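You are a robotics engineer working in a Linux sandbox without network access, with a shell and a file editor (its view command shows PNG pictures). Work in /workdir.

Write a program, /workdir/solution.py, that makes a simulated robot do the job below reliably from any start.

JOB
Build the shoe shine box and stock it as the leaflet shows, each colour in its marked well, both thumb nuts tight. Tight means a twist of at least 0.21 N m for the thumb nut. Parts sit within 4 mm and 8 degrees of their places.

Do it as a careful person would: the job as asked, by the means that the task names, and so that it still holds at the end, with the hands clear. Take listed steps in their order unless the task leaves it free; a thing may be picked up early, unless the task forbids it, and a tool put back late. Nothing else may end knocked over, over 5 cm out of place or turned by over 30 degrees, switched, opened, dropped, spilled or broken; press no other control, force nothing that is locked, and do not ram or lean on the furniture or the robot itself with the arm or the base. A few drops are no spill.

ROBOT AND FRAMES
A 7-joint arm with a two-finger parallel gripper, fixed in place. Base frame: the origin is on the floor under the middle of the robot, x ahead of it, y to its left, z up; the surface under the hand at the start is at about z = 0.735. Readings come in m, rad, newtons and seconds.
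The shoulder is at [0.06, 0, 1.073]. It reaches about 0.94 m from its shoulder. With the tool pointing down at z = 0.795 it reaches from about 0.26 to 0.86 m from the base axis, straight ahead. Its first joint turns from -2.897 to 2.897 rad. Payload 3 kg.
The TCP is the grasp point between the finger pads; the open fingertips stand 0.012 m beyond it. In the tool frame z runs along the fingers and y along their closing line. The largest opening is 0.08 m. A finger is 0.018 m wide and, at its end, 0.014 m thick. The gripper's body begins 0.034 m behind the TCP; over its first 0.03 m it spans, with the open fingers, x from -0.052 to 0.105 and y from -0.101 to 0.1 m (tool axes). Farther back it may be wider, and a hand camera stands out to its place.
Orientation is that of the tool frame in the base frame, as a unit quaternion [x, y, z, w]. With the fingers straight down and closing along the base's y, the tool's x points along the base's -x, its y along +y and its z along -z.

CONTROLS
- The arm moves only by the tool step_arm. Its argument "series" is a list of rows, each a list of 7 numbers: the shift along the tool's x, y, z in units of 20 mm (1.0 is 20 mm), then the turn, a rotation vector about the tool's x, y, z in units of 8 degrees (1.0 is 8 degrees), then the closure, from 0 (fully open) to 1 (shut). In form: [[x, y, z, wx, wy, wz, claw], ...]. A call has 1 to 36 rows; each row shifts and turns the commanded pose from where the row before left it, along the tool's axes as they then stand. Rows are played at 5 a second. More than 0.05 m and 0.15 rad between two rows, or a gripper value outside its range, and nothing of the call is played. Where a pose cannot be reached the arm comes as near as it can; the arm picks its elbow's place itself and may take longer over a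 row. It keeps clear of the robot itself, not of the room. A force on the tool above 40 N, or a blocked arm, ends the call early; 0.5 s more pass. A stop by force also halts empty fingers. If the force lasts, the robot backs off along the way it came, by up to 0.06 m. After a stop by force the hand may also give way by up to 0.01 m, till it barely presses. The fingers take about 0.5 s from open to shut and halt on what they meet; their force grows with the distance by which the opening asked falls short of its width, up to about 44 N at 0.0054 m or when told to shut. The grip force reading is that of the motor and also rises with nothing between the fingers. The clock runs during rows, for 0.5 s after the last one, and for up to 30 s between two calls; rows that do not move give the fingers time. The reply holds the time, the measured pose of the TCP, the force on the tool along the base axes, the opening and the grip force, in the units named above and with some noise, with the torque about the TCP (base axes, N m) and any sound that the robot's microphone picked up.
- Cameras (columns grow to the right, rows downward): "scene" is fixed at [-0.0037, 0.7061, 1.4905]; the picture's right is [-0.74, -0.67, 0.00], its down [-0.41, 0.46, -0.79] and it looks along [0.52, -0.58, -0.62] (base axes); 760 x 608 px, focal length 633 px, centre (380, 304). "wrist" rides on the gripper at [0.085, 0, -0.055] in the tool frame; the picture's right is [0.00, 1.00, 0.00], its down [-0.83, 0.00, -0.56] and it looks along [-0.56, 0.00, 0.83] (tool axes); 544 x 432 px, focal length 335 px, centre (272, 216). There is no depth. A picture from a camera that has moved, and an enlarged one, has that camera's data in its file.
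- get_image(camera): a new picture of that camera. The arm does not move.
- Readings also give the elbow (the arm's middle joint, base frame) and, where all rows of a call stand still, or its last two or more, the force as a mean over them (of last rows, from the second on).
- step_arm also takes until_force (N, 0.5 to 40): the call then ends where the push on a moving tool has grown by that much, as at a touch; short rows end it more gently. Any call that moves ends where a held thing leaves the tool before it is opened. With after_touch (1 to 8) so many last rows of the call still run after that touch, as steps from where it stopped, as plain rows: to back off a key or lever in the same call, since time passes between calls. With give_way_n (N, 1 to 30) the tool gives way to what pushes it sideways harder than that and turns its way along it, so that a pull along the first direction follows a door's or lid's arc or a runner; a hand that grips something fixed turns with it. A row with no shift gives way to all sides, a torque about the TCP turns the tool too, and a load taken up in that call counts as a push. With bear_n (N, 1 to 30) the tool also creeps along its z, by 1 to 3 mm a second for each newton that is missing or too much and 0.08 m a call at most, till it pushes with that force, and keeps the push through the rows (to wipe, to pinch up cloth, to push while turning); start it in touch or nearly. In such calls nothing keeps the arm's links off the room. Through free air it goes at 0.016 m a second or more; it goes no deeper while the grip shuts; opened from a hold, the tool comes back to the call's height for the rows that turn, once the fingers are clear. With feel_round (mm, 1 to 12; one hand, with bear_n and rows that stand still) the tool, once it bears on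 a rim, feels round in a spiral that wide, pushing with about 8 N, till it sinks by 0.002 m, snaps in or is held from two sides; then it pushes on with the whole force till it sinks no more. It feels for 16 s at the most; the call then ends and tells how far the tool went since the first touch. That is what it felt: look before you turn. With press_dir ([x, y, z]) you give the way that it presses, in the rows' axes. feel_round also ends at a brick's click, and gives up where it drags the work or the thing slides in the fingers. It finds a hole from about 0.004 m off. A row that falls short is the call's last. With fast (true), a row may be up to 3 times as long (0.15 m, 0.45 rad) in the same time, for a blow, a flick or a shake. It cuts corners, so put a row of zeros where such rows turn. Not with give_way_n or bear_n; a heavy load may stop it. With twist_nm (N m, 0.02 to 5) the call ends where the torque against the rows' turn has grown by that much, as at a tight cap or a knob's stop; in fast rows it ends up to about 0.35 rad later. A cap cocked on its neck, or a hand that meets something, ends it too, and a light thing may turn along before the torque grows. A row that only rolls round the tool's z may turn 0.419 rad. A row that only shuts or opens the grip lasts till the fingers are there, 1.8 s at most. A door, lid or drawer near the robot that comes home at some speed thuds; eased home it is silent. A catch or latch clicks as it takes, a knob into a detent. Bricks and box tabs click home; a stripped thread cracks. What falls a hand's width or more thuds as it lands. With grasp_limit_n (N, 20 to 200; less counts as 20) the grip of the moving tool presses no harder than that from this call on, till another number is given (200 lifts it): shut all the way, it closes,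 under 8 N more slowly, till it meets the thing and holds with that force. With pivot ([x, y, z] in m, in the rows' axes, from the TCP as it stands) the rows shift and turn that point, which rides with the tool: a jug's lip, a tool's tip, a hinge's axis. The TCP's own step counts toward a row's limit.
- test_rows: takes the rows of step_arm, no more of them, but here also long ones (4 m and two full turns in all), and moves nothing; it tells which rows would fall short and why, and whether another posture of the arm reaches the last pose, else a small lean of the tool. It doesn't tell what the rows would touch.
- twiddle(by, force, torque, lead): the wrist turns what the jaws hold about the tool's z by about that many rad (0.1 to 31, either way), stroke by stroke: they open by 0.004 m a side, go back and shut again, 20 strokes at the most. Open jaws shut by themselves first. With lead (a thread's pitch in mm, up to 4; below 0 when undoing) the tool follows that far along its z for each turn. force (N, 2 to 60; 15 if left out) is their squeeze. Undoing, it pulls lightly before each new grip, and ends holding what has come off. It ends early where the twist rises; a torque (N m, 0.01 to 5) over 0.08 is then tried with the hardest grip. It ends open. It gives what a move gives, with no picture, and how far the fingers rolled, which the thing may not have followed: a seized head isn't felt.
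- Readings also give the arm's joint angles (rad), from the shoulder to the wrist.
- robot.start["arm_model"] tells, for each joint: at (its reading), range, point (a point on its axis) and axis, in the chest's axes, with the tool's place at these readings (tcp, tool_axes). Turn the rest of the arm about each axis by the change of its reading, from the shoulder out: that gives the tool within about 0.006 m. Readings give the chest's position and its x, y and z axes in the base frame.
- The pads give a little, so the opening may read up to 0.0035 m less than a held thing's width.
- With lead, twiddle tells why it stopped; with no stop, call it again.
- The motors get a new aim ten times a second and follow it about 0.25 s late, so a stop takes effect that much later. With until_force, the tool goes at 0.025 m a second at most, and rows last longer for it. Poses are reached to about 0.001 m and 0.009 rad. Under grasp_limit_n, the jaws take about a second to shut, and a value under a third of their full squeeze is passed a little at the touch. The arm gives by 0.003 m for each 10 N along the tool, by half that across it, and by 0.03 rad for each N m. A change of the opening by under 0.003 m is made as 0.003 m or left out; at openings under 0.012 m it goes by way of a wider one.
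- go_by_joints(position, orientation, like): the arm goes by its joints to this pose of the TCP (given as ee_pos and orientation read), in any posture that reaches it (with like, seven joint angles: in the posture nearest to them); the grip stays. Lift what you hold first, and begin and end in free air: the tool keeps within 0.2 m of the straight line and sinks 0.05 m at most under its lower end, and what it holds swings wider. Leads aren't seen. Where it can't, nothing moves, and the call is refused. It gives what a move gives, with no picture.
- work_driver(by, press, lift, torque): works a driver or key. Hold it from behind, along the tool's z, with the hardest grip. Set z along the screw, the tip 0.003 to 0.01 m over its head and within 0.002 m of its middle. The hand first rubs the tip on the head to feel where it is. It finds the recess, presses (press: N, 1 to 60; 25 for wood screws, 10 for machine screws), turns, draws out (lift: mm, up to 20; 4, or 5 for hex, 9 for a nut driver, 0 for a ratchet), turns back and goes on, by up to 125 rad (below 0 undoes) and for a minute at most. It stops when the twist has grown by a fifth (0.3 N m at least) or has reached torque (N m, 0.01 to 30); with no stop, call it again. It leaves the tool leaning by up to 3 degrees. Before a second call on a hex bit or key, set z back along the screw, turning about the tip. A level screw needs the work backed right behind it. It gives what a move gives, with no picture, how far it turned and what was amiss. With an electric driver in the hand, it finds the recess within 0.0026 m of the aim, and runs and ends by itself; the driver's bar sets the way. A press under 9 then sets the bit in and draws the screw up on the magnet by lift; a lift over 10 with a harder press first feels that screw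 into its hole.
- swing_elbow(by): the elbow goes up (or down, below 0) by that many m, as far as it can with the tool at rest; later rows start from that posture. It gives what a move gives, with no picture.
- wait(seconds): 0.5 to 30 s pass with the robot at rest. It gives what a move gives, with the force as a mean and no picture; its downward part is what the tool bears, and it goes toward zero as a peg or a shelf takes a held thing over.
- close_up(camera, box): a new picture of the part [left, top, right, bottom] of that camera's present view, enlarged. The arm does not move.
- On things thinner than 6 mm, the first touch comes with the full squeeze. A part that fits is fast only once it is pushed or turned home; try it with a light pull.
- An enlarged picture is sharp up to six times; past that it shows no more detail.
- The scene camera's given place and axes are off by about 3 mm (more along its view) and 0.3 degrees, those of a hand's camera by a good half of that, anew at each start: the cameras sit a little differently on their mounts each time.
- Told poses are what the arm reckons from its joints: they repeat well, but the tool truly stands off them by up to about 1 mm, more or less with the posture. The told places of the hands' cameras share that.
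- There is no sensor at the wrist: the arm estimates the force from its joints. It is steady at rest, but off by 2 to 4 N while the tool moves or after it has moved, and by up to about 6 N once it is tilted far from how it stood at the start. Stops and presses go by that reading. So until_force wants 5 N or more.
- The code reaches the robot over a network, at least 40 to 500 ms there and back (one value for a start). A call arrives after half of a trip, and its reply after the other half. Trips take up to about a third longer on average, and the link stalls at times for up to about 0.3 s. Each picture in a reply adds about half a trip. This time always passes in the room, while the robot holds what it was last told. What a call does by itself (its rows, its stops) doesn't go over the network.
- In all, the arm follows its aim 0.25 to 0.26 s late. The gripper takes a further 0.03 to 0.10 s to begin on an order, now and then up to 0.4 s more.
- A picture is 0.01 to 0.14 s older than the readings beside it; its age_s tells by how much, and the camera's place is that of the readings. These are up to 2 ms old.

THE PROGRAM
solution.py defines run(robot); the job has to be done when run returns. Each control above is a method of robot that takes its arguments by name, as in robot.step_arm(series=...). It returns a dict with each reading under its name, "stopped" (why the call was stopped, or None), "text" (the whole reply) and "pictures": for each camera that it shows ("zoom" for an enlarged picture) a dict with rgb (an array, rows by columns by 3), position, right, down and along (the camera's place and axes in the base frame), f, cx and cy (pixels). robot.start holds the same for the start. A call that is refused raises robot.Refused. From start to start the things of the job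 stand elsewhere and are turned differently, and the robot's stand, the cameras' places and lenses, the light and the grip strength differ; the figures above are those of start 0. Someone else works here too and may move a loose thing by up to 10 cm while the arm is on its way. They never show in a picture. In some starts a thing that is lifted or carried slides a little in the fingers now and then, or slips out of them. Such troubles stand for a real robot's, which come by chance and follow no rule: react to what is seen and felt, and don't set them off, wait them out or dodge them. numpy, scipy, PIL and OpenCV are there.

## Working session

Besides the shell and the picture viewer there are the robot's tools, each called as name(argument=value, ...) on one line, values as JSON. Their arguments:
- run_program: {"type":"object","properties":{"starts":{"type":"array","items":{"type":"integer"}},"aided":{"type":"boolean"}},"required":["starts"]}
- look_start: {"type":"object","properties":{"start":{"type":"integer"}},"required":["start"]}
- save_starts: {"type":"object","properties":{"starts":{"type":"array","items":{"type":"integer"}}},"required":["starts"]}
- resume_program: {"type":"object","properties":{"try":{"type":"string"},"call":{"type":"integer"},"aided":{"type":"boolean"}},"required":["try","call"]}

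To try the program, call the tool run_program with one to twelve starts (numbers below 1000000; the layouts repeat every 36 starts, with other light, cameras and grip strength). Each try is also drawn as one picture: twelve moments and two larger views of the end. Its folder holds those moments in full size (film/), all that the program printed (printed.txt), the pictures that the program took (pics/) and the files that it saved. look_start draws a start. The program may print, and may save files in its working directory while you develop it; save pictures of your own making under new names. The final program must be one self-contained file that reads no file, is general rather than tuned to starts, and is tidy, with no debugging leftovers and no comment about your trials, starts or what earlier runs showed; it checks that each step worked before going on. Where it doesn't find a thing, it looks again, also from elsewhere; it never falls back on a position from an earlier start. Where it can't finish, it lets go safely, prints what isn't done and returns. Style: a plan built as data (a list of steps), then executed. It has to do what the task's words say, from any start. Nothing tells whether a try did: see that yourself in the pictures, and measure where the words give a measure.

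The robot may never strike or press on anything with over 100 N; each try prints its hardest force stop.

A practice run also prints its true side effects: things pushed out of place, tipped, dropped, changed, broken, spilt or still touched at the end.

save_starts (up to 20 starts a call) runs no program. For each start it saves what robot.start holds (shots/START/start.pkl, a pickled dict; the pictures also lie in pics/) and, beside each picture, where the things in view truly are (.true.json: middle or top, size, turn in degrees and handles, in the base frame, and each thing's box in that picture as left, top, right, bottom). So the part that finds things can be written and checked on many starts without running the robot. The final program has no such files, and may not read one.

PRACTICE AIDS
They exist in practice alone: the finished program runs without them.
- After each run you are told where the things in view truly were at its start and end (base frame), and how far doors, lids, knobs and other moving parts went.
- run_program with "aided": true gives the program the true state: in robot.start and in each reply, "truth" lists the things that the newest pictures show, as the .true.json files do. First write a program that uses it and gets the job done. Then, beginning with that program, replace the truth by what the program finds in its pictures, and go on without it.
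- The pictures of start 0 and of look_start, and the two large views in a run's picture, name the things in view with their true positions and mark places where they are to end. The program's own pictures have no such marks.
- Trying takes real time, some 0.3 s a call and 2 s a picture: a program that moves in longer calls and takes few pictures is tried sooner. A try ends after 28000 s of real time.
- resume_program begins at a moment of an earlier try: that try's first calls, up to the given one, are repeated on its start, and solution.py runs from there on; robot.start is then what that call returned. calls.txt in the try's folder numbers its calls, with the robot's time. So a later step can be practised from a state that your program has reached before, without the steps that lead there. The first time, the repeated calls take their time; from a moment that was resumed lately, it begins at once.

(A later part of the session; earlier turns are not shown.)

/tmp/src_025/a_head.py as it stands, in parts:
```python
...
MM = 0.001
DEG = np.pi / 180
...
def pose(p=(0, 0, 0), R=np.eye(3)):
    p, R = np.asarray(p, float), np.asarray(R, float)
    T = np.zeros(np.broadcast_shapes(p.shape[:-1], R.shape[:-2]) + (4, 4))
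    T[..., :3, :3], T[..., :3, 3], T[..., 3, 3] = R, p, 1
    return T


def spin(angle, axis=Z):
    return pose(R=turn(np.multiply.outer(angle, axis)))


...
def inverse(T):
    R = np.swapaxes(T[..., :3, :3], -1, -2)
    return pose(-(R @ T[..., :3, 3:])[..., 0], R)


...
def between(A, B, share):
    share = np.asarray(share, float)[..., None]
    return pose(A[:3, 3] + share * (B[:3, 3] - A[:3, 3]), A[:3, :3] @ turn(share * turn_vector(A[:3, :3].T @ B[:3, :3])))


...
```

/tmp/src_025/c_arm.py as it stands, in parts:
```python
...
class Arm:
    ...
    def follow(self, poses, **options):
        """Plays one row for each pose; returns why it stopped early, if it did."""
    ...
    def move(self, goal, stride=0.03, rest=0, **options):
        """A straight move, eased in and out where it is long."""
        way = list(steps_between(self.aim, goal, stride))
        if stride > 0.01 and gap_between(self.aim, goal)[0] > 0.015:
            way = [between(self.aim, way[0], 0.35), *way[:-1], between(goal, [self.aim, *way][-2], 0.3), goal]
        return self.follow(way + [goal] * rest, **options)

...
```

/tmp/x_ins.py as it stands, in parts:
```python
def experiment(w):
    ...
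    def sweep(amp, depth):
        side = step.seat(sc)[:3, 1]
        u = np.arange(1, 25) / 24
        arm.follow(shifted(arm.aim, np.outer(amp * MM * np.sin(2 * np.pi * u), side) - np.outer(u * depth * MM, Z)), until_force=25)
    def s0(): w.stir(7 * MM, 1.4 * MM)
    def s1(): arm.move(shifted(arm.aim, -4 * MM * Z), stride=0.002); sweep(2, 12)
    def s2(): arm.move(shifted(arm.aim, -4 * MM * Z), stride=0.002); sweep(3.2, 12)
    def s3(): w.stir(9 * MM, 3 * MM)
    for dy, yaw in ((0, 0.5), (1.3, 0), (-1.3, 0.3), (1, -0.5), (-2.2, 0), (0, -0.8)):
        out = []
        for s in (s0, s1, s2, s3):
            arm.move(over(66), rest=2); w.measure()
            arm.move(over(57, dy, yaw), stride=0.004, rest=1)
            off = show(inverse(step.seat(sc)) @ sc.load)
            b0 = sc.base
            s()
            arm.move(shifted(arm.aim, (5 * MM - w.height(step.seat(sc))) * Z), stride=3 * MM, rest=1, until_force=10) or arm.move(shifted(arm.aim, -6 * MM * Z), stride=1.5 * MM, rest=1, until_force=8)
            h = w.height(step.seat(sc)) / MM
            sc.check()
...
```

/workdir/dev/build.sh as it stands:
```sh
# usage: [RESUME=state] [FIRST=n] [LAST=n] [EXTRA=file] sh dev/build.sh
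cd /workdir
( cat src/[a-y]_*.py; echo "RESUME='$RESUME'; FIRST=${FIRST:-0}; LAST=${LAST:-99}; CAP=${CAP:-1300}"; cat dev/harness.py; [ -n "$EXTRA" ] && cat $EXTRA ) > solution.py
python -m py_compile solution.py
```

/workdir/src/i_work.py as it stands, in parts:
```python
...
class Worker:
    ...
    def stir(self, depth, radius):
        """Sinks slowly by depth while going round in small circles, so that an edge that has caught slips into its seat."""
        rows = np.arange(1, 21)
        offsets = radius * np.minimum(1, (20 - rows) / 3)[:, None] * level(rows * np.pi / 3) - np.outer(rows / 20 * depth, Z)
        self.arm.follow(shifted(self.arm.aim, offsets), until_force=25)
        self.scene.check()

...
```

resume_program(try="027_start3", call=87)

```text
start 3: the program ran to its end; ended at 666 s after 261 calls; force stops 0; side effects: shine side0 is still touched; picture: runs/028_start3/film.png
truly, at the start (base frame, m): shine box base middle [0.509, 0.385, 0.818], turned -42.0 degrees; green end panel middle [0.153, 0.633, 0.805], turned 43.0 degrees; red side panel middle [0.318, 0.57, 0.769], turned 43.0 degrees; green end panel middle [0.27, 0.74, 0.805], turned 43.0 degrees; red side panel middle [0.349, 0.537, 0.769], turned 43.0 degrees; yellow divider middle [0.291, 0.6, 0.769], turned 43.0 degrees; foot rest middle [0.251, 0.644, 0.762], turned 43.0 degrees; black polish tin middle [0.798, 0.052, 0.753], turned 132.0 degrees; black dauber middle [0.732, 0.286, 0.787], turned 88.0 degrees; brown polish tin middle [0.592, 0.063, 0.753], turned 73.0 degrees; brown dauber middle [0.863, 0.087, 0.779], turned 66.0 degrees; cream polish tin middle [0.682, 0.079, 0.753], turned -166.0 degrees; cream dauber middle [0.87, 0.144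, 0.787], turned -164.0 degrees; blue bottle middle [0.568, 0.153, 0.789], turned 102.0 degrees; white bottle middle [0.825, 0.194, 0.789], turned -55.0 degrees; thumb nut middle [0.665, 0.232, 0.751], turned -143.0 degrees
truly, at the end (base frame, m): shine box base middle [0.511, 0.368, 0.818], turned -38.0 degrees; green end panel middle [0.153, 0.633, 0.805], turned 43.0 degrees; red side panel middle [0.467, 0.311, 0.858], turned -39.0 degrees; green end panel middle [0.27, 0.74, 0.805], turned 43.0 degrees; red side panel middle [0.555, 0.425, 0.775], turned 142.0 degrees; yellow divider middle [0.291, 0.6, 0.769], turned 43.0 degrees; foot rest middle [0.251, 0.644, 0.762], turned 43.0 degrees; black polish tin middle [0.798, 0.052, 0.753], turned 132.0 degrees; black dauber middle [0.732, 0.286, 0.787], turned 88.0 degrees; brown polish tin middle [0.592, 0.063, 0.753], turned 73.0 degrees; brown dauber middle [0.863, 0.087, 0.779], turned 66.0 degrees; cream polish tin middle [0.682, 0.079, 0.753], turned -166.0 degrees; cream dauber middle [0.87, 0.144, 0.787], turned -164.0 degrees; blue bottle middle [0.568, 0.153, 0.789], turned 102.0 degrees; white bottle middle [0.825, 0.194, 0.789], turned -55.0 degrees; thumb nut middle [0.665, 0.232, 0.751], turned -143.0 degrees
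s0 0 0.5 [0.2 0.1 57.5 | -0.14 -0.23 0.50] h -0 base [-0.0 0.0 -0.1 | 0.00 0.02 0.00]
s1 0 0.5 [-0.0 0.0 56.1 | 0.44 -0.10 0.49] h 0 base [0.1 0.1 -0.2 | -0.01 0.06 0.04]
s2 0 0.5 [0.1 0.5 55.8 | 0.08 -0.44 0.34] h 30 base [0.8 -0.3 -0.4 | -0.03 0.05 0.23]
s3 0 0.5 [1.3 0.2 56.5 | -0.02 0.19 0.22] h 1 base [-0.0 -0.1 -0.0 | -0.02 0.02 0.05]
s0 1.3 0 [1.6 1.8 56.8 | -0.08 0.48 -0.04] h 1 base [0.3 0.4 -0.2 | 0.03 0.03 -0.02]
s1 1.3 0 [-0.9 1.3 56.8 | 0.02 0.02 0.03] h 35 base [-0.7 0.7 0.1 | 0.00 -0.00 -0.09]
s2 1.3 0 [0.6 0.7 57.2 | 0.10 -0.39 0.06] h 23 base [0.5 -0.3 -0.0 | -0.03 0.08 0.22]
s3 1.3 0 [0.5 1.6 57.0 | -0.10 0.54 -0.06] h 35 base [0.2 -0.0 -0.0 | 0.02 0.01 -0.01]
s0 -1.3 0.3 [-0.1 -1.3 57.1 | -0.30 -0.27 0.27] h 33 base [-0.1 -0.2 -0.1 | -0.03 0.06 0.02]
s1 -1.3 0.3 [-0.0 -1.7 57.3 | 0.34 -0.42 0.64] h 33 base [-0.1 -0.3 0.3 | -0.00 0.05 0.00]
s2 -1.3 0.3 [-0.4 -2.1 56.7 | -0.07 -0.27 0.31] h 1 base [-0.3 -3.1 0.2 | -0.05 -0.04 0.53]
s3 -1.3 0.3 [2.1 -2.2 56.5 | -0.23 -0.39 0.14] h 0 base [1.0 -2.1 -0.1 | -0.04 0.00 0.47]
s0 1 -0.5 [0.1 1.1 57.6 | 0.09 -0.16 -0.55] h 42 base [-0.1 0.1 -0.2 | -0.02 0.00 -0.07]
s1 1 -0.5 [0.9 0.1 56.4 | -0.46 0.24 -0.01] h 30 base [0.3 0.2 0.1 | -0.03 -0.04 0.03]
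s2 1 -0.5 [0.3 1.2 56.9 | 0.31 -0.06 -0.47] h 32 base [-0.2 -0.0 0.2 | 0.01 0.07 0.03]
s3 1 -0.5 [1.3 1.1 57.1 | -0.05 0.05 -0.45] h 0 base [0.8 0.2 -0.2 | -0.02 -0.02 -0.01]
s0 -2.2 0 [1.5 -2.6 57.4 | 0.25 0.15 -0.17] h 25 base [0.4 -0.7 -0.1 | -0.01 -0.05 0.10]
s1 -2.2 0 [1.0 -2.8 57.1 | 0.06 -0.40 0.51] h 33 base [-0.4 -1.7 0.2 | -0.01 0.06 -0.03]
s2 -2.2 0 [1.3 -2.0 55.8 | 0.03 0.29 0.52] h 2 base [-0.1 -3.6 0.0 | -0.01 0.03 0.37]
s3 -2.2 0 [0.9 -1.8 57.0 | -0.24 -0.33 0.11] h 1 base [-0.1 -1.2 -0.3 | -0.04 -0.03 0.05]
s0 0 -0.8 [-0.4 0.4 56.7 | 0.03 -0.07 -0.77] h 39 base [-1.3 -0.2 -0.0 | -0.01 0.06 -0.26]
s1 0 -0.8 [-0.7 1.2 57.3 | 0.26 0.10 -0.47] h 1 base [0.2 0.1 0.3 | 0.02 -0.01 0.00]
s2 0 -0.8 [1.0 0.7 56.0 | 0.12 0.04 -0.68] h 0 base [0.6 -0.5 -0.1 | -0.01 -0.01 0.07]
s3 0 -0.8 [-0.3 0.3 56.6 | 0.15 0.06 -0.66] h 1 base [0.3 -0.2 0.4 | -0.01 -0.02 -0.01]
done 11 of 23
```

```bash
cd /workdir && python - <<'EOF'
s=open('/tmp/x_ins.py').read()
s=s.replace("    for dy, yaw in (","""    def tilt(deg, side, pre, more):
        T0 = arm.aim @ sc.in_hand
        def at(y, z, a): return T0 @ pose((0, side * y * MM, (z - 3) * MM)) @ spin(-side * a * DEG, X) @ pose((0, -side * 4 * MM, 0)) @ inverse(sc.in_hand)
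        arm.move(at(0, 4, deg), stride=0.006, rest=1)
        k = np.tan(deg * DEG)
        keys = [at(0, 4, deg), at(0, -4.7 * k - pre, deg), at(4.7 + more, -7.5 * k - pre, deg), at(4.7 + more, -7.5 * k - pre - 0.5, deg / 2), at(4.7 + more, -7.5 * k - pre - 2, 0), at(4, -9, 0)]
        arm.follow([T for a, b in zip(keys, keys[1:]) for T in between(a, b, np.arange(1, 6) / 5)], until_force=25)
    def t15(): tilt(15, 1, 1.5, 1.2)
    def u15(): tilt(15, -1, 1.5, 1.2)
    def t20(): tilt(20, 1, 1.0, 1.2)
    def s4(): w.stir(12 * MM, 4 * MM)
    for dy, yaw in (""").replace("(s0, s1, s2, s3)","(t15, u15, t20, s4)")
open('/tmp/x_ins.py','w').write(s)
EOF
RESUME=/workdir/runs/027_start3/s0087.pkl EXTRA=/tmp/x_ins.py sh dev/build.sh
```

```text
(no output)
```

resume_program(try="027_start3", call=87)

```text
start 3: the program ran to its end; ended at 662 s after 252 calls; force stops 0; side effects: shine side0 is still touched; picture: runs/029_start3/film.png
truly, at the start (base frame, m): shine box base middle [0.509, 0.385, 0.818], turned -42.0 degrees; green end panel middle [0.153, 0.633, 0.805], turned 43.0 degrees; red side panel middle [0.318, 0.57, 0.769], turned 43.0 degrees; green end panel middle [0.27, 0.74, 0.805], turned 43.0 degrees; red side panel middle [0.349, 0.537, 0.769], turned 43.0 degrees; yellow divider middle [0.291, 0.6, 0.769], turned 43.0 degrees; foot rest middle [0.251, 0.644, 0.762], turned 43.0 degrees; black polish tin middle [0.798, 0.052, 0.753], turned 132.0 degrees; black dauber middle [0.732, 0.286, 0.787], turned 88.0 degrees; brown polish tin middle [0.592, 0.063, 0.753], turned 73.0 degrees; brown dauber middle [0.863, 0.087, 0.779], turned 66.0 degrees; cream polish tin middle [0.682, 0.079, 0.753], turned -166.0 degrees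; cream dauber middle [0.87, 0.144, 0.787], turned -164.0 degrees; blue bottle middle [0.568, 0.153, 0.789], turned 102.0 degrees; white bottle middle [0.825, 0.194, 0.789], turned -55.0 degrees; thumb nut middle [0.665, 0.232, 0.751], turned -143.0 degrees
truly, at the end (base frame, m): shine box base middle [0.515, 0.379, 0.818], turned -41.0 degrees; green end panel middle [0.153, 0.633, 0.805], turned 43.0 degrees; red side panel middle [0.469, 0.324, 0.857], turned -41.0 degrees; green end panel middle [0.27, 0.74, 0.805], turned 43.0 degrees; red side panel middle [0.562, 0.434, 0.775], turned 139.0 degrees; yellow divider middle [0.291, 0.6, 0.769], turned 43.0 degrees; foot rest middle [0.251, 0.644, 0.762], turned 43.0 degrees; black polish tin middle [0.798, 0.052, 0.753], turned 132.0 degrees; black dauber middle [0.732, 0.286, 0.787], turned 88.0 degrees; brown polish tin middle [0.592, 0.063, 0.753], turned 73.0 degrees; brown dauber middle [0.863, 0.087, 0.779], turned 66.0 degrees; cream polish tin middle [0.682, 0.079, 0.753], turned -166.0 degrees; cream dauber middle [0.87, 0.144, 0.787], turned -164.0 degrees; blue bottle middle [0.568, 0.153, 0.789], turned 102.0 degrees; white bottle middle [0.825, 0.194, 0.789], turned -55.0 degrees; thumb nut middle [0.665, 0.232, 0.751], turned -143.0 degrees
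t15 0 0.5 [-0.7 -0.2 57.0 | 0.28 0.15 0.29] h -1 base [0.1 -0.3 -0.3 | 0.03 -0.01 0.07]
u15 0 0.5 [-0.6 -0.8 57.7 | -0.13 -0.03 0.36] h 33 base [-0.3 0.3 -0.1 | -0.00 0.02 0.00]
t20 0 0.5 [-1.1 0.7 57.6 | -0.01 -0.37 0.72] h 33 base [-0.0 0.2 -0.1 | -0.00 0.06 0.02]
s4 0 0.5 [1.0 -0.5 57.5 | -0.29 -0.14 0.71] h 3 base [0.7 -0.1 0.5 | -0.00 -0.02 0.19]
t15 1.3 0 [0.1 1.2 56.6 | 0.05 0.01 0.08] h 2 base [0.0 1.5 0.4 | -0.02 -0.01 -0.26]
u15 1.3 0 [0.2 2.0 57.1 | -0.07 -0.25 0.02] h 1 base [0.1 0.8 -0.2 | -0.01 0.00 -0.11]
t20 1.3 0 [0.4 1.1 57.3 | -0.16 0.03 0.33] h 1 base [0.0 0.7 -0.0 | -0.01 0.01 -0.06]
s4 1.3 0 [0.5 1.6 56.6 | -0.03 -0.48 0.00] h 0 base [0.5 -0.1 0.2 | 0.00 0.01 -0.09]
t15 -1.3 0.3 [0.4 -1.6 57.1 | 0.01 -0.04 -0.10] h 0 base [0.0 -1.1 -0.1 | -0.01 -0.01 0.13]
u15 -1.3 0.3 [0.2 -1.5 56.7 | -0.07 -0.32 -0.12] h 0 base [-0.1 -1.0 -0.0 | -0.00 0.03 0.05]
t20 -1.3 0.3 [-0.6 -0.8 56.0 | 0.09 -0.10 0.22] h 1 base [-0.1 -0.3 0.1 | -0.01 0.01 0.03]
s4 -1.3 0.3 [-0.1 -0.3 57.7 | 0.08 -0.04 0.02] h 0 base [0.2 -1.6 0.0 | -0.02 -0.02 0.24]
t15 1 -0.5 [-0.5 1.6 56.8 | -0.15 -0.22 -0.75] h 35 base [-1.1 0.3 0.0 | -0.01 0.01 -0.32]
u15 1 -0.5 [-0.1 1.3 57.2 | -0.10 0.08 -0.26] h 1 base [0.5 1.0 0.1 | -0.04 -0.03 -0.09]
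t20 1 -0.5 [-0.3 1.6 55.5 | 0.06 0.01 -0.30] h -0 base [0.6 1.9 0.1 | -0.01 -0.01 -0.21]
s4 1 -0.5 [-0.2 1.2 55.9 | -0.21 -0.05 -0.83] h 2 base [1.1 0.6 0.2 | -0.03 -0.01 -0.05]
t15 -2.2 0 [-0.3 -1.3 57.7 | -0.26 0.02 0.03] h 1 base [-0.2 -1.2 -0.3 | -0.01 -0.04 0.12]
u15 -2.2 0 [0.2 -2.9 57.7 | 0.10 -0.35 0.30] h 39 base [0.1 -0.0 0.3 | -0.01 0.01 0.02]
t20 -2.2 0 [0.4 -1.7 58.0 | 0.10 -0.38 0.06] h 2 base [-0.5 -0.7 0.2 | -0.01 0.01 0.03]
s4 -2.2 0 [-0.1 -1.7 57.2 | -0.02 -0.16 0.21] h 42 base [4.2 0.0 -0.3 | -0.02 -0.02 0.59]
t15 0 -0.8 [-0.3 0.5 56.9 | 0.20 0.30 -0.45] h 40 base [-1.1 0.3 -0.1 | -0.01 0.05 -0.36]
u15 0 -0.8 [0.7 0.8 57.3 | 0.28 -0.02 -0.45] h 2 base [-0.2 -0.5 0.1 | -0.02 0.03 -0.00]
t20 0 -0.8 [0.9 0.3 56.6 | -0.02 -0.12 -0.51] h 22 base [0.5 0.5 -0.2 | -0.03 -0.04 -0.14]
s4 0 -0.8 [0.1 -0.4 57.5 | -0.19 0.09 -0.50] h 2 base [-1.7 -1.6 -0.1 | -0.01 0.02 -0.52]
done 11 of 23
```

```bash
cd /workdir; ls; wc -l src/*; cat src/a_head.py src/b_shapes.py
```

```text
__pycache__
dev
pics
runs
shots
solution.py
src
start0
  126 src/a_head.py
  165 src/b_shapes.py
  144 src/c_arm.py
  153 src/d_sight.py
  176 src/e_search.py
  145 src/f_things.py
  174 src/g_plan.py
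  297 src/h_scene.py
  359 src/i_work.py
   50 src/y_job.py
    5 src/z_run.py
 1794 total
"""Builds and stocks the shoe shine box in the order of its leaflet.

Every thing is a known shape whose pose is fitted to the hand camera's pictures. Grasps are chosen by sampling
and checked for reach and clearance; a part is aligned by eye just above its place and then set down by touch.
Lengths are in metres, angles in radians, poses are 4 x 4 matrices in the base frame.
"""
from collections import namedtuple
from dataclasses import dataclass, field

import cv2
import numpy as np
from scipy.optimize import linear_sum_assignment
from scipy.spatial import ConvexHull
from scipy.spatial.transform import Rotation

MM = 0.001
DEG = np.pi / 180
TABLE = 0.735
OPEN = 0.08
X, Y, Z = np.eye(3)


class Trouble(Exception):
    """A step did not go as meant; it may be tried again."""


# ---------------------------------------------------------------------------------------------- geometry

def unit(v):
    return v / np.maximum(np.linalg.norm(v, axis=-1, keepdims=True), 1e-12)


def turn(vector):
    """Rotation matrices of rotation vectors."""
    vector = np.asarray(vector, float)
    return Rotation.from_rotvec(vector.reshape(-1, 3)).as_matrix().reshape(vector.shape[:-1] + (3, 3))


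def turn_vector(R):
    return Rotation.from_matrix(R.reshape(-1, 3, 3)).as_rotvec().reshape(R.shape[:-2] + (3,))


def pose(p=(0, 0, 0), R=np.eye(3)):
    p, R = np.asarray(p, float), np.asarray(R, float)
    T = np.zeros(np.broadcast_shapes(p.shape[:-1], R.shape[:-2]) + (4, 4))
    T[..., :3, :3], T[..., :3, 3], T[..., 3, 3] = R, p, 1
    return T


def spin(angle, axis=Z):
    return pose(R=turn(np.multiply.outer(angle, axis)))


def flat(x, y, yaw, z=TABLE):
    return pose(np.stack(np.broadcast_arrays(x, y, z), -1)) @ spin(yaw)


def inverse(T):
    R = np.swapaxes(T[..., :3, :3], -1, -2)
    return pose(-(R @ T[..., :3, 3:])[..., 0], R)


def carry(T, points):
    """Points (n, 3) of a frame, expressed in the frame's parent."""
    return points @ np.swapaxes(T[..., :3, :3], -1, -2) + T[..., None, :3, 3]


def place(T, point):
    return T[..., :3, :3] @ np.asarray(point, float) + T[..., :3, 3]


def shifted(T, by):
    return pose(by) @ T


def nudged(T, step):
    """The pose moved by a shift and a rotation vector, both in its own axes."""
    return T @ pose(step[..., :3], turn(step[..., 3:]))


def between(A, B, share):
    share = np.asarray(share, float)[..., None]
    return pose(A[:3, 3] + share * (B[:3, 3] - A[:3, 3]), A[:3, :3] @ turn(share * turn_vector(A[:3, :3].T @ B[:3, :3])))


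def gap_between(A, B):
    """Distance and angle from one pose to another."""
    return np.linalg.norm(A[:3, 3] - B[:3, 3]), np.linalg.norm(turn_vector(A[:3, :3].T @ B[:3, :3]))


def steps_between(A, B, stride):
    """Poses from A on to B, at most stride and 0.12 rad apart."""
    distance, angle = gap_between(A, B)
    count = int(np.ceil(max(distance / stride, angle / 0.12, 1)))
    return between(A, B, np.arange(1, count + 1) / count)


def heading(v):
    return np.arctan2(v[..., 1], v[..., 0])


def level(angle):
    return np.stack([np.cos(angle), np.sin(angle), np.zeros_like(angle)], -1)


def angle_between(a, b):
    return np.arccos(np.clip((unit(a) * unit(b)).sum(-1), -1, 1))


def tip_onto(a, b):
    """The smallest rotation that takes direction a to direction b."""
    return turn(unit(np.cross(a, b) + 1e-9 * Y) * angle_between(a, b)[..., None])


def grid(*axes):
    return [a.ravel() for a in np.meshgrid(*axes, indexing="ij")]


def around(count):
    return np.arange(count) * 2 * np.pi / count


def tool_axes(yaw, lean=0.0):
    """Fingers down, the camera looking towards yaw, the fingertips swung that way by lean."""
    return turn(np.multiply.outer(yaw, Z)) @ turn(np.multiply.outer(np.pi - lean, Y))



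# ---------------------------------------------------------------------------------------------- shapes

def box(xs, ys, zs):
    return np.stack(grid(xs, ys, zs), 1).astype(float)


def ring(radius, z, x=0, y=0, count=24):
    return radius * level(around(count)) + (x, y, z)


def lathe(profile, x=0, y=0):
    """The pieces of a turned body, from its (radius, height) pairs."""
    return [np.concatenate([ring(*low, x, y), ring(*high, x, y)]) for low, high in zip(profile, profile[1:]) if high[1] > low[1]]


def slab(outline, zs):
    """A level plate from one half of its outline."""
    return np.concatenate([box((x,), (-y, y), zs) for x, y in outline])


def mirrored(corners, xs=(1, -1), ys=(1, -1)):
    return [corners * (x, y, 1) for x in xs for y in ys]


class Shape:
    """A rigid thing, given in millimetres as convex pieces.

    The edges of its blocks, the outline of its turned profile, its circles (radius, z, x, y) and its printed
    circles show in pictures; plain pieces only take up room.
    """

    def __init__(self, blocks=(), profile=(), circles=(), printed=(), plain=(), spacing=5):
        self.profile = np.array(profile, float).reshape(-1, 2) * MM
        self.spacing = spacing * MM
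        hulls = [ConvexHull(corners * MM) for corners in [*blocks, *lathe(profile), *plain]]
        self.planes = [np.unique(np.round(hull.equations, 7) + 0.0, axis=0) for hull in hulls]
        self.bounds = np.array([(hull.min_bound, hull.max_bound) for hull in hulls])
        self.low, self.high = self.bounds[:, 0].min(0), self.bounds[:, 1].max(0)
        self.middle = (self.low + self.high) / 2
        self.corners = np.concatenate([hull.points for hull in hulls])
        creases = [crease for hull, planes in zip(hulls[:len(blocks)], self.planes) for crease in self._creases(hull, planes)]
        self.rims = np.concatenate([np.zeros((0, 3, 3)), *creases, *self._turned_rims()])
        lines = [np.column_stack([c[:, 0], unit(np.cross(c[:, 1], c[:, 2])), np.zeros(len(c))]) for c in creases]
        for circle in [*profile, *circles, *printed]:
            points = ring(*circle, count=max(10, int(7 * circle[0] / spacing)) + 8 * bool(profile)) * MM
            lines.append(np.column_stack([points, unit(np.cross(Z, points - points.mean(0))), [circle in printed] * len(points)]))
        self.lines = np.concatenate([np.zeros((0, 7)), *lines])
        self.skin, self.normals = self._skin(hulls)

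    def _line(self, a, b):
        count = max(2, int(np.linalg.norm(b - a) / self.spacing))
        return a + (b - a) * ((np.arange(count) + 0.8) / (count + 0.6))[:, None]

    def _creases(self, hull, planes):
        """For each edge of a block, points on it with the normals of the two faces that meet there."""
        on = (np.abs(hull.points @ planes[:, :3].T + planes[:, 3]) < 0.01 * MM).astype(int)
        for i, j in np.argwhere(np.triu(on @ on.T, 1) >= 2):
            faces = planes[on[i] * on[j] > 0][:2, :3]
            yield np.array([(point, *faces) for point in self._line(hull.points[i], hull.points[j])])

    def _turned_rims(self):
        """The same for the turned profile, taken as a body of twenty facets."""
        corners = np.array([(r, 0, z) for r, z in self.profile])
        if len(corners) == 0:
            return
        normals = np.array([-Z, *unit(np.cross(Y, np.diff(corners, axis=0))), Z])
        rims = [(corner, below, above) for corner, below, above in zip(corners, normals, normals[1:]) if np.cross(above, below)[1] > 0]
        for a, b, normal in zip(corners, corners[1:], normals[1:]):
            if b[2] > a[2]:
                rims += [(point, *turn(np.outer([-9 * DEG, 9 * DEG], Z)) @ normal) for point in self._line(a, b)]
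        yield from carry(spin(around(20)), np.reshape(rims, (-1, 3))).reshape(20, -1, 3, 3)

    def _skin(self, hulls):
        """Points spread over the outer surface, with their normals."""
        rows = []
        for hull in hulls:
            for corners, plane in zip(hull.points[hull.simplices], hull.equations):
                count = int(np.ptp(corners, axis=0).max() / self.spacing * 2) + 2
                a, b = grid(*[np.linspace(0, 1, count)] * 2)
                points = np.stack([a, b, 1 - a - b], 1)[a + b < 1.001] @ corners
                rows.append(np.hstack([points, np.tile(plane[:3], (len(points), 1))]))
        rows = np.concatenate(rows)
        rows = rows[self.distance(rows[:, :3] + 0.3 * MM * rows[:, 3:]) > 0.1 * MM]
        rows = rows[np.argsort(-np.linalg.norm(rows[:, :3] - self.middle, axis=1), kind="stable")]
        cells = np.round(np.hstack([(rows[:, :3] - self.middle) / self.spacing, rows[:, 3:] * 0.75]))
        rows = rows[np.unique(cells, axis=0, return_index=True)[1]]
        return rows[:, :3], rows[:, 3:]

    def distance(self, points, within=0.02):
        """How far points lie outside, never overestimated and capped at within."""
        distance = np.full(len(points), within)
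        near = np.flatnonzero(((points > self.low - within) & (points < self.high + within)).all(1))
        for planes, (low, high) in zip(self.planes, self.bounds):
            close = near[((points[near] > low - within) & (points[near] < high + within)).all(1)]
            distance[close] = np.minimum(distance[close], (points[close] @ planes[:, :3].T + planes[:, 3]).max(1))
        return distance

    def hides(self, eye, points, margin=-0.3 * MM):
        """Which points the shape, grown by margin, hides from the eye."""
        hidden = np.zeros(len(points), bool)
        for planes in self.planes:
            slope = (points - eye) @ planes[:, :3].T
            crossing = (margin - planes[:, :3] @ eye - planes[:, 3]) / np.where(slope == 0, 1e-12, slope)
            enters, leaves = np.where(slope < 0, crossing, 0).max(1), np.where(slope < 0, 1, crossing).min(1)
            hidden |= np.maximum(enters, 0) < np.minimum(leaves, 1)
        return hidden

    def edges(self, eye):
        """Points on the edges that the eye sees, the edges' directions, and which are printed lines."""
        lines = [self.lines]
        for (r0, z0), (r1, z1) in zip(self.profile, self.profile[1:]):
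            cosine = (r0 + (r1 - r0) * (eye[2] - z0) / (z1 - z0)) / np.hypot(*eye[:2]) if z1 > z0 else 1
            for side in (1, -1) if abs(cosine) < 1 else ():
                out = level(heading(eye) + side * np.arccos(cosine))
                a, b = r0 * out + z0 * Z, r1 * out + z1 * Z
                lines.append([(*point, *unit(b - a), 0) for point in self._line(a, b)])
        lines = np.concatenate(lines)
        lines = lines[~self.hides(eye, lines[:, :3], -0.15 * MM)]
        return lines[:, :3], lines[:, 3:6], lines[:, 6] > 0


TIN_WELLS = [(88, 0), (38, 36), (38, -36)]
BOTTLE_WELLS = [(-88, 34), (-88, -34)]
DAUBER_WELLS = [(-38, 0), (-38, 42), (-38, -42)]
STUDS = [(-122, 0), (122, 0)]

BASE = Shape(
    blocks=[box((-160, 160), (-90, 90), (0, 13)), box((-112, -14), (-62, 62), (13, 30)), box((9, 115), (-63, 63), (13, 35.7)),
            *mirrored(box((133.4, 140.45), (63.3, 70.35), (13, 67.8))), *mirrored(box((133.4, 157), (79.8, 87), (13, 67.8))),
            *mirrored(box((149.85, 157), (63.3, 87), (13, 67.8)))],
    circles=[*[(22.85, 35.7, *well) for well in TIN_WELLS], *[(15.7, 30, *well) for well in BOTTLE_WELLS],
             *[(7.63, 30, *well) for well in DAUBER_WELLS], *[(4, 30.3, x + 26, y) for x, y in BOTTLE_WELLS],
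             *[(4, 30.3, x + 16, y) for x, y in DAUBER_WELLS]],
    plain=[piece for stud in STUDS for piece in lathe([(5, 13), (5, 167)], *stud)], spacing=6)
TIN = Shape(profile=[(21.9, 1.2), (22, 10.9), (21.9, 20.4)], printed=[(17.8, 21)], plain=lathe([(20.5, 0), (20.5, 21)]), spacing=3.5)
LID = Shape(profile=[(22, 10.9), (21.8, 20.7)], spacing=4)
BOTTLE = Shape(profile=[(15, 2), (15, 62), (8.8, 70.5), (10.4, 74), (10.4, 91.5)], plain=lathe([(13, 0), (14, 2)]), spacing=3.5)
DAUBER = Shape(profile=[(6.9, 1.5), (6.9, 50), (12, 57.8), (12, 72.4), (9.8, 72.4), (10.5, 87.5)], plain=lathe([(5.5, 0), (6, 2)]),
               spacing=3.5)
BRUSH = Shape(profile=[(12, 60), (12, 72.4), (10.5, 87.5)], spacing=4)
NUT = Shape(profile=[(9, 0), (9, 4.9), (14.7, 4.9), (14.7, 16)], circles=[(4.3, 16), (4.3, 0)], spacing=3)
SIDE = Shape(blocks=[box((-139, 139), (-4, 4), (0, 52)), *mirrored(box((4.7, 11.4), (4, 10), (0, 52)), ys=[1])])
DIVIDER = Shape(blocks=[box((-70, 70), (-4, 4), (0, 52))])
END = Shape(blocks=[np.concatenate([box((-68.5, 68.5), (-4, 4), (0, 56)), box((-30, 30), (-4, 4), (125,))])])
REST = Shape(blocks=[box((-155, 155), (-27, 27), (0, 12)), slab([(-82.3, 4), (-78.5, 12), (-71, 20), (-44.7, 20)], (12, 17.3)),
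                     slab([(-20, 15), (35, 24.3), (72, 17), (81, 10), (86, 3)], (12, 17))],
             circles=[(4.85, 12, *stud) for stud in STUDS], spacing=3.5)
RACK = Shape(blocks=[box((-160, 160), (-170, 80), (-18, -10))], spacing=8,
             plain=[*mirrored(box((98, 122), (-159, -92), (-10, 4)), ys=[1]), box((-70, 70), (-71, -49), (-10, 4)),
                    box((-150, 150), (47, 69), (-10, 4))])
TRAY = Shape(blocks=[box((-125, 125), (-160, 160), (0, 8)), box((-95, 95), (28, 62), (8, 24.5))],
             circles=[(8, 24.5, x, 45) for x in (-70, 0, 70)], spacing=8)
LEAFLET = Shape(blocks=[np.concatenate([box((-210, 210), (0, 1), (4,)), box((-210, 210), (147, 148), (260,))])],
                plain=[np.concatenate([box((-210, 210), (2, 175), (0,)), box((-210, 210), (149,), (258,))])], spacing=25)
LEAFLET_FOOT = Shape(blocks=[np.concatenate([box((-210, 210), (0, 1), (4,)), box((-210, 210), (55, 56), (100,))])], spacing=10)

FINGER = Shape(plain=[box((-9, 9), (0, 14), (-7, 12)),
                      np.concatenate([box((-9, 9), (1, 15), (-7,)), box((-10.5, 10.5), (2, 27), (-25, -34))])], spacing=5)
PALM = Shape(plain=[np.concatenate([box((-19, 19), (-101, 101), (-34,)), box((-26, 26), (-102, 102), (-60, -112)),
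                                    box((-31.6, 31.6), (-40, 40), (-100, -112))]),
                    box((-53, -29), (-16, 16), (-83, -46))], spacing=11)
CAMERA = Shape(plain=[box((73, 108), (-13, 13), (-83, -49)),
                      np.concatenate([box((25, 35), (-5, 5), (-99, -89)), box((75, 85), (-5, 5), (-77, -67))])], spacing=11)
```

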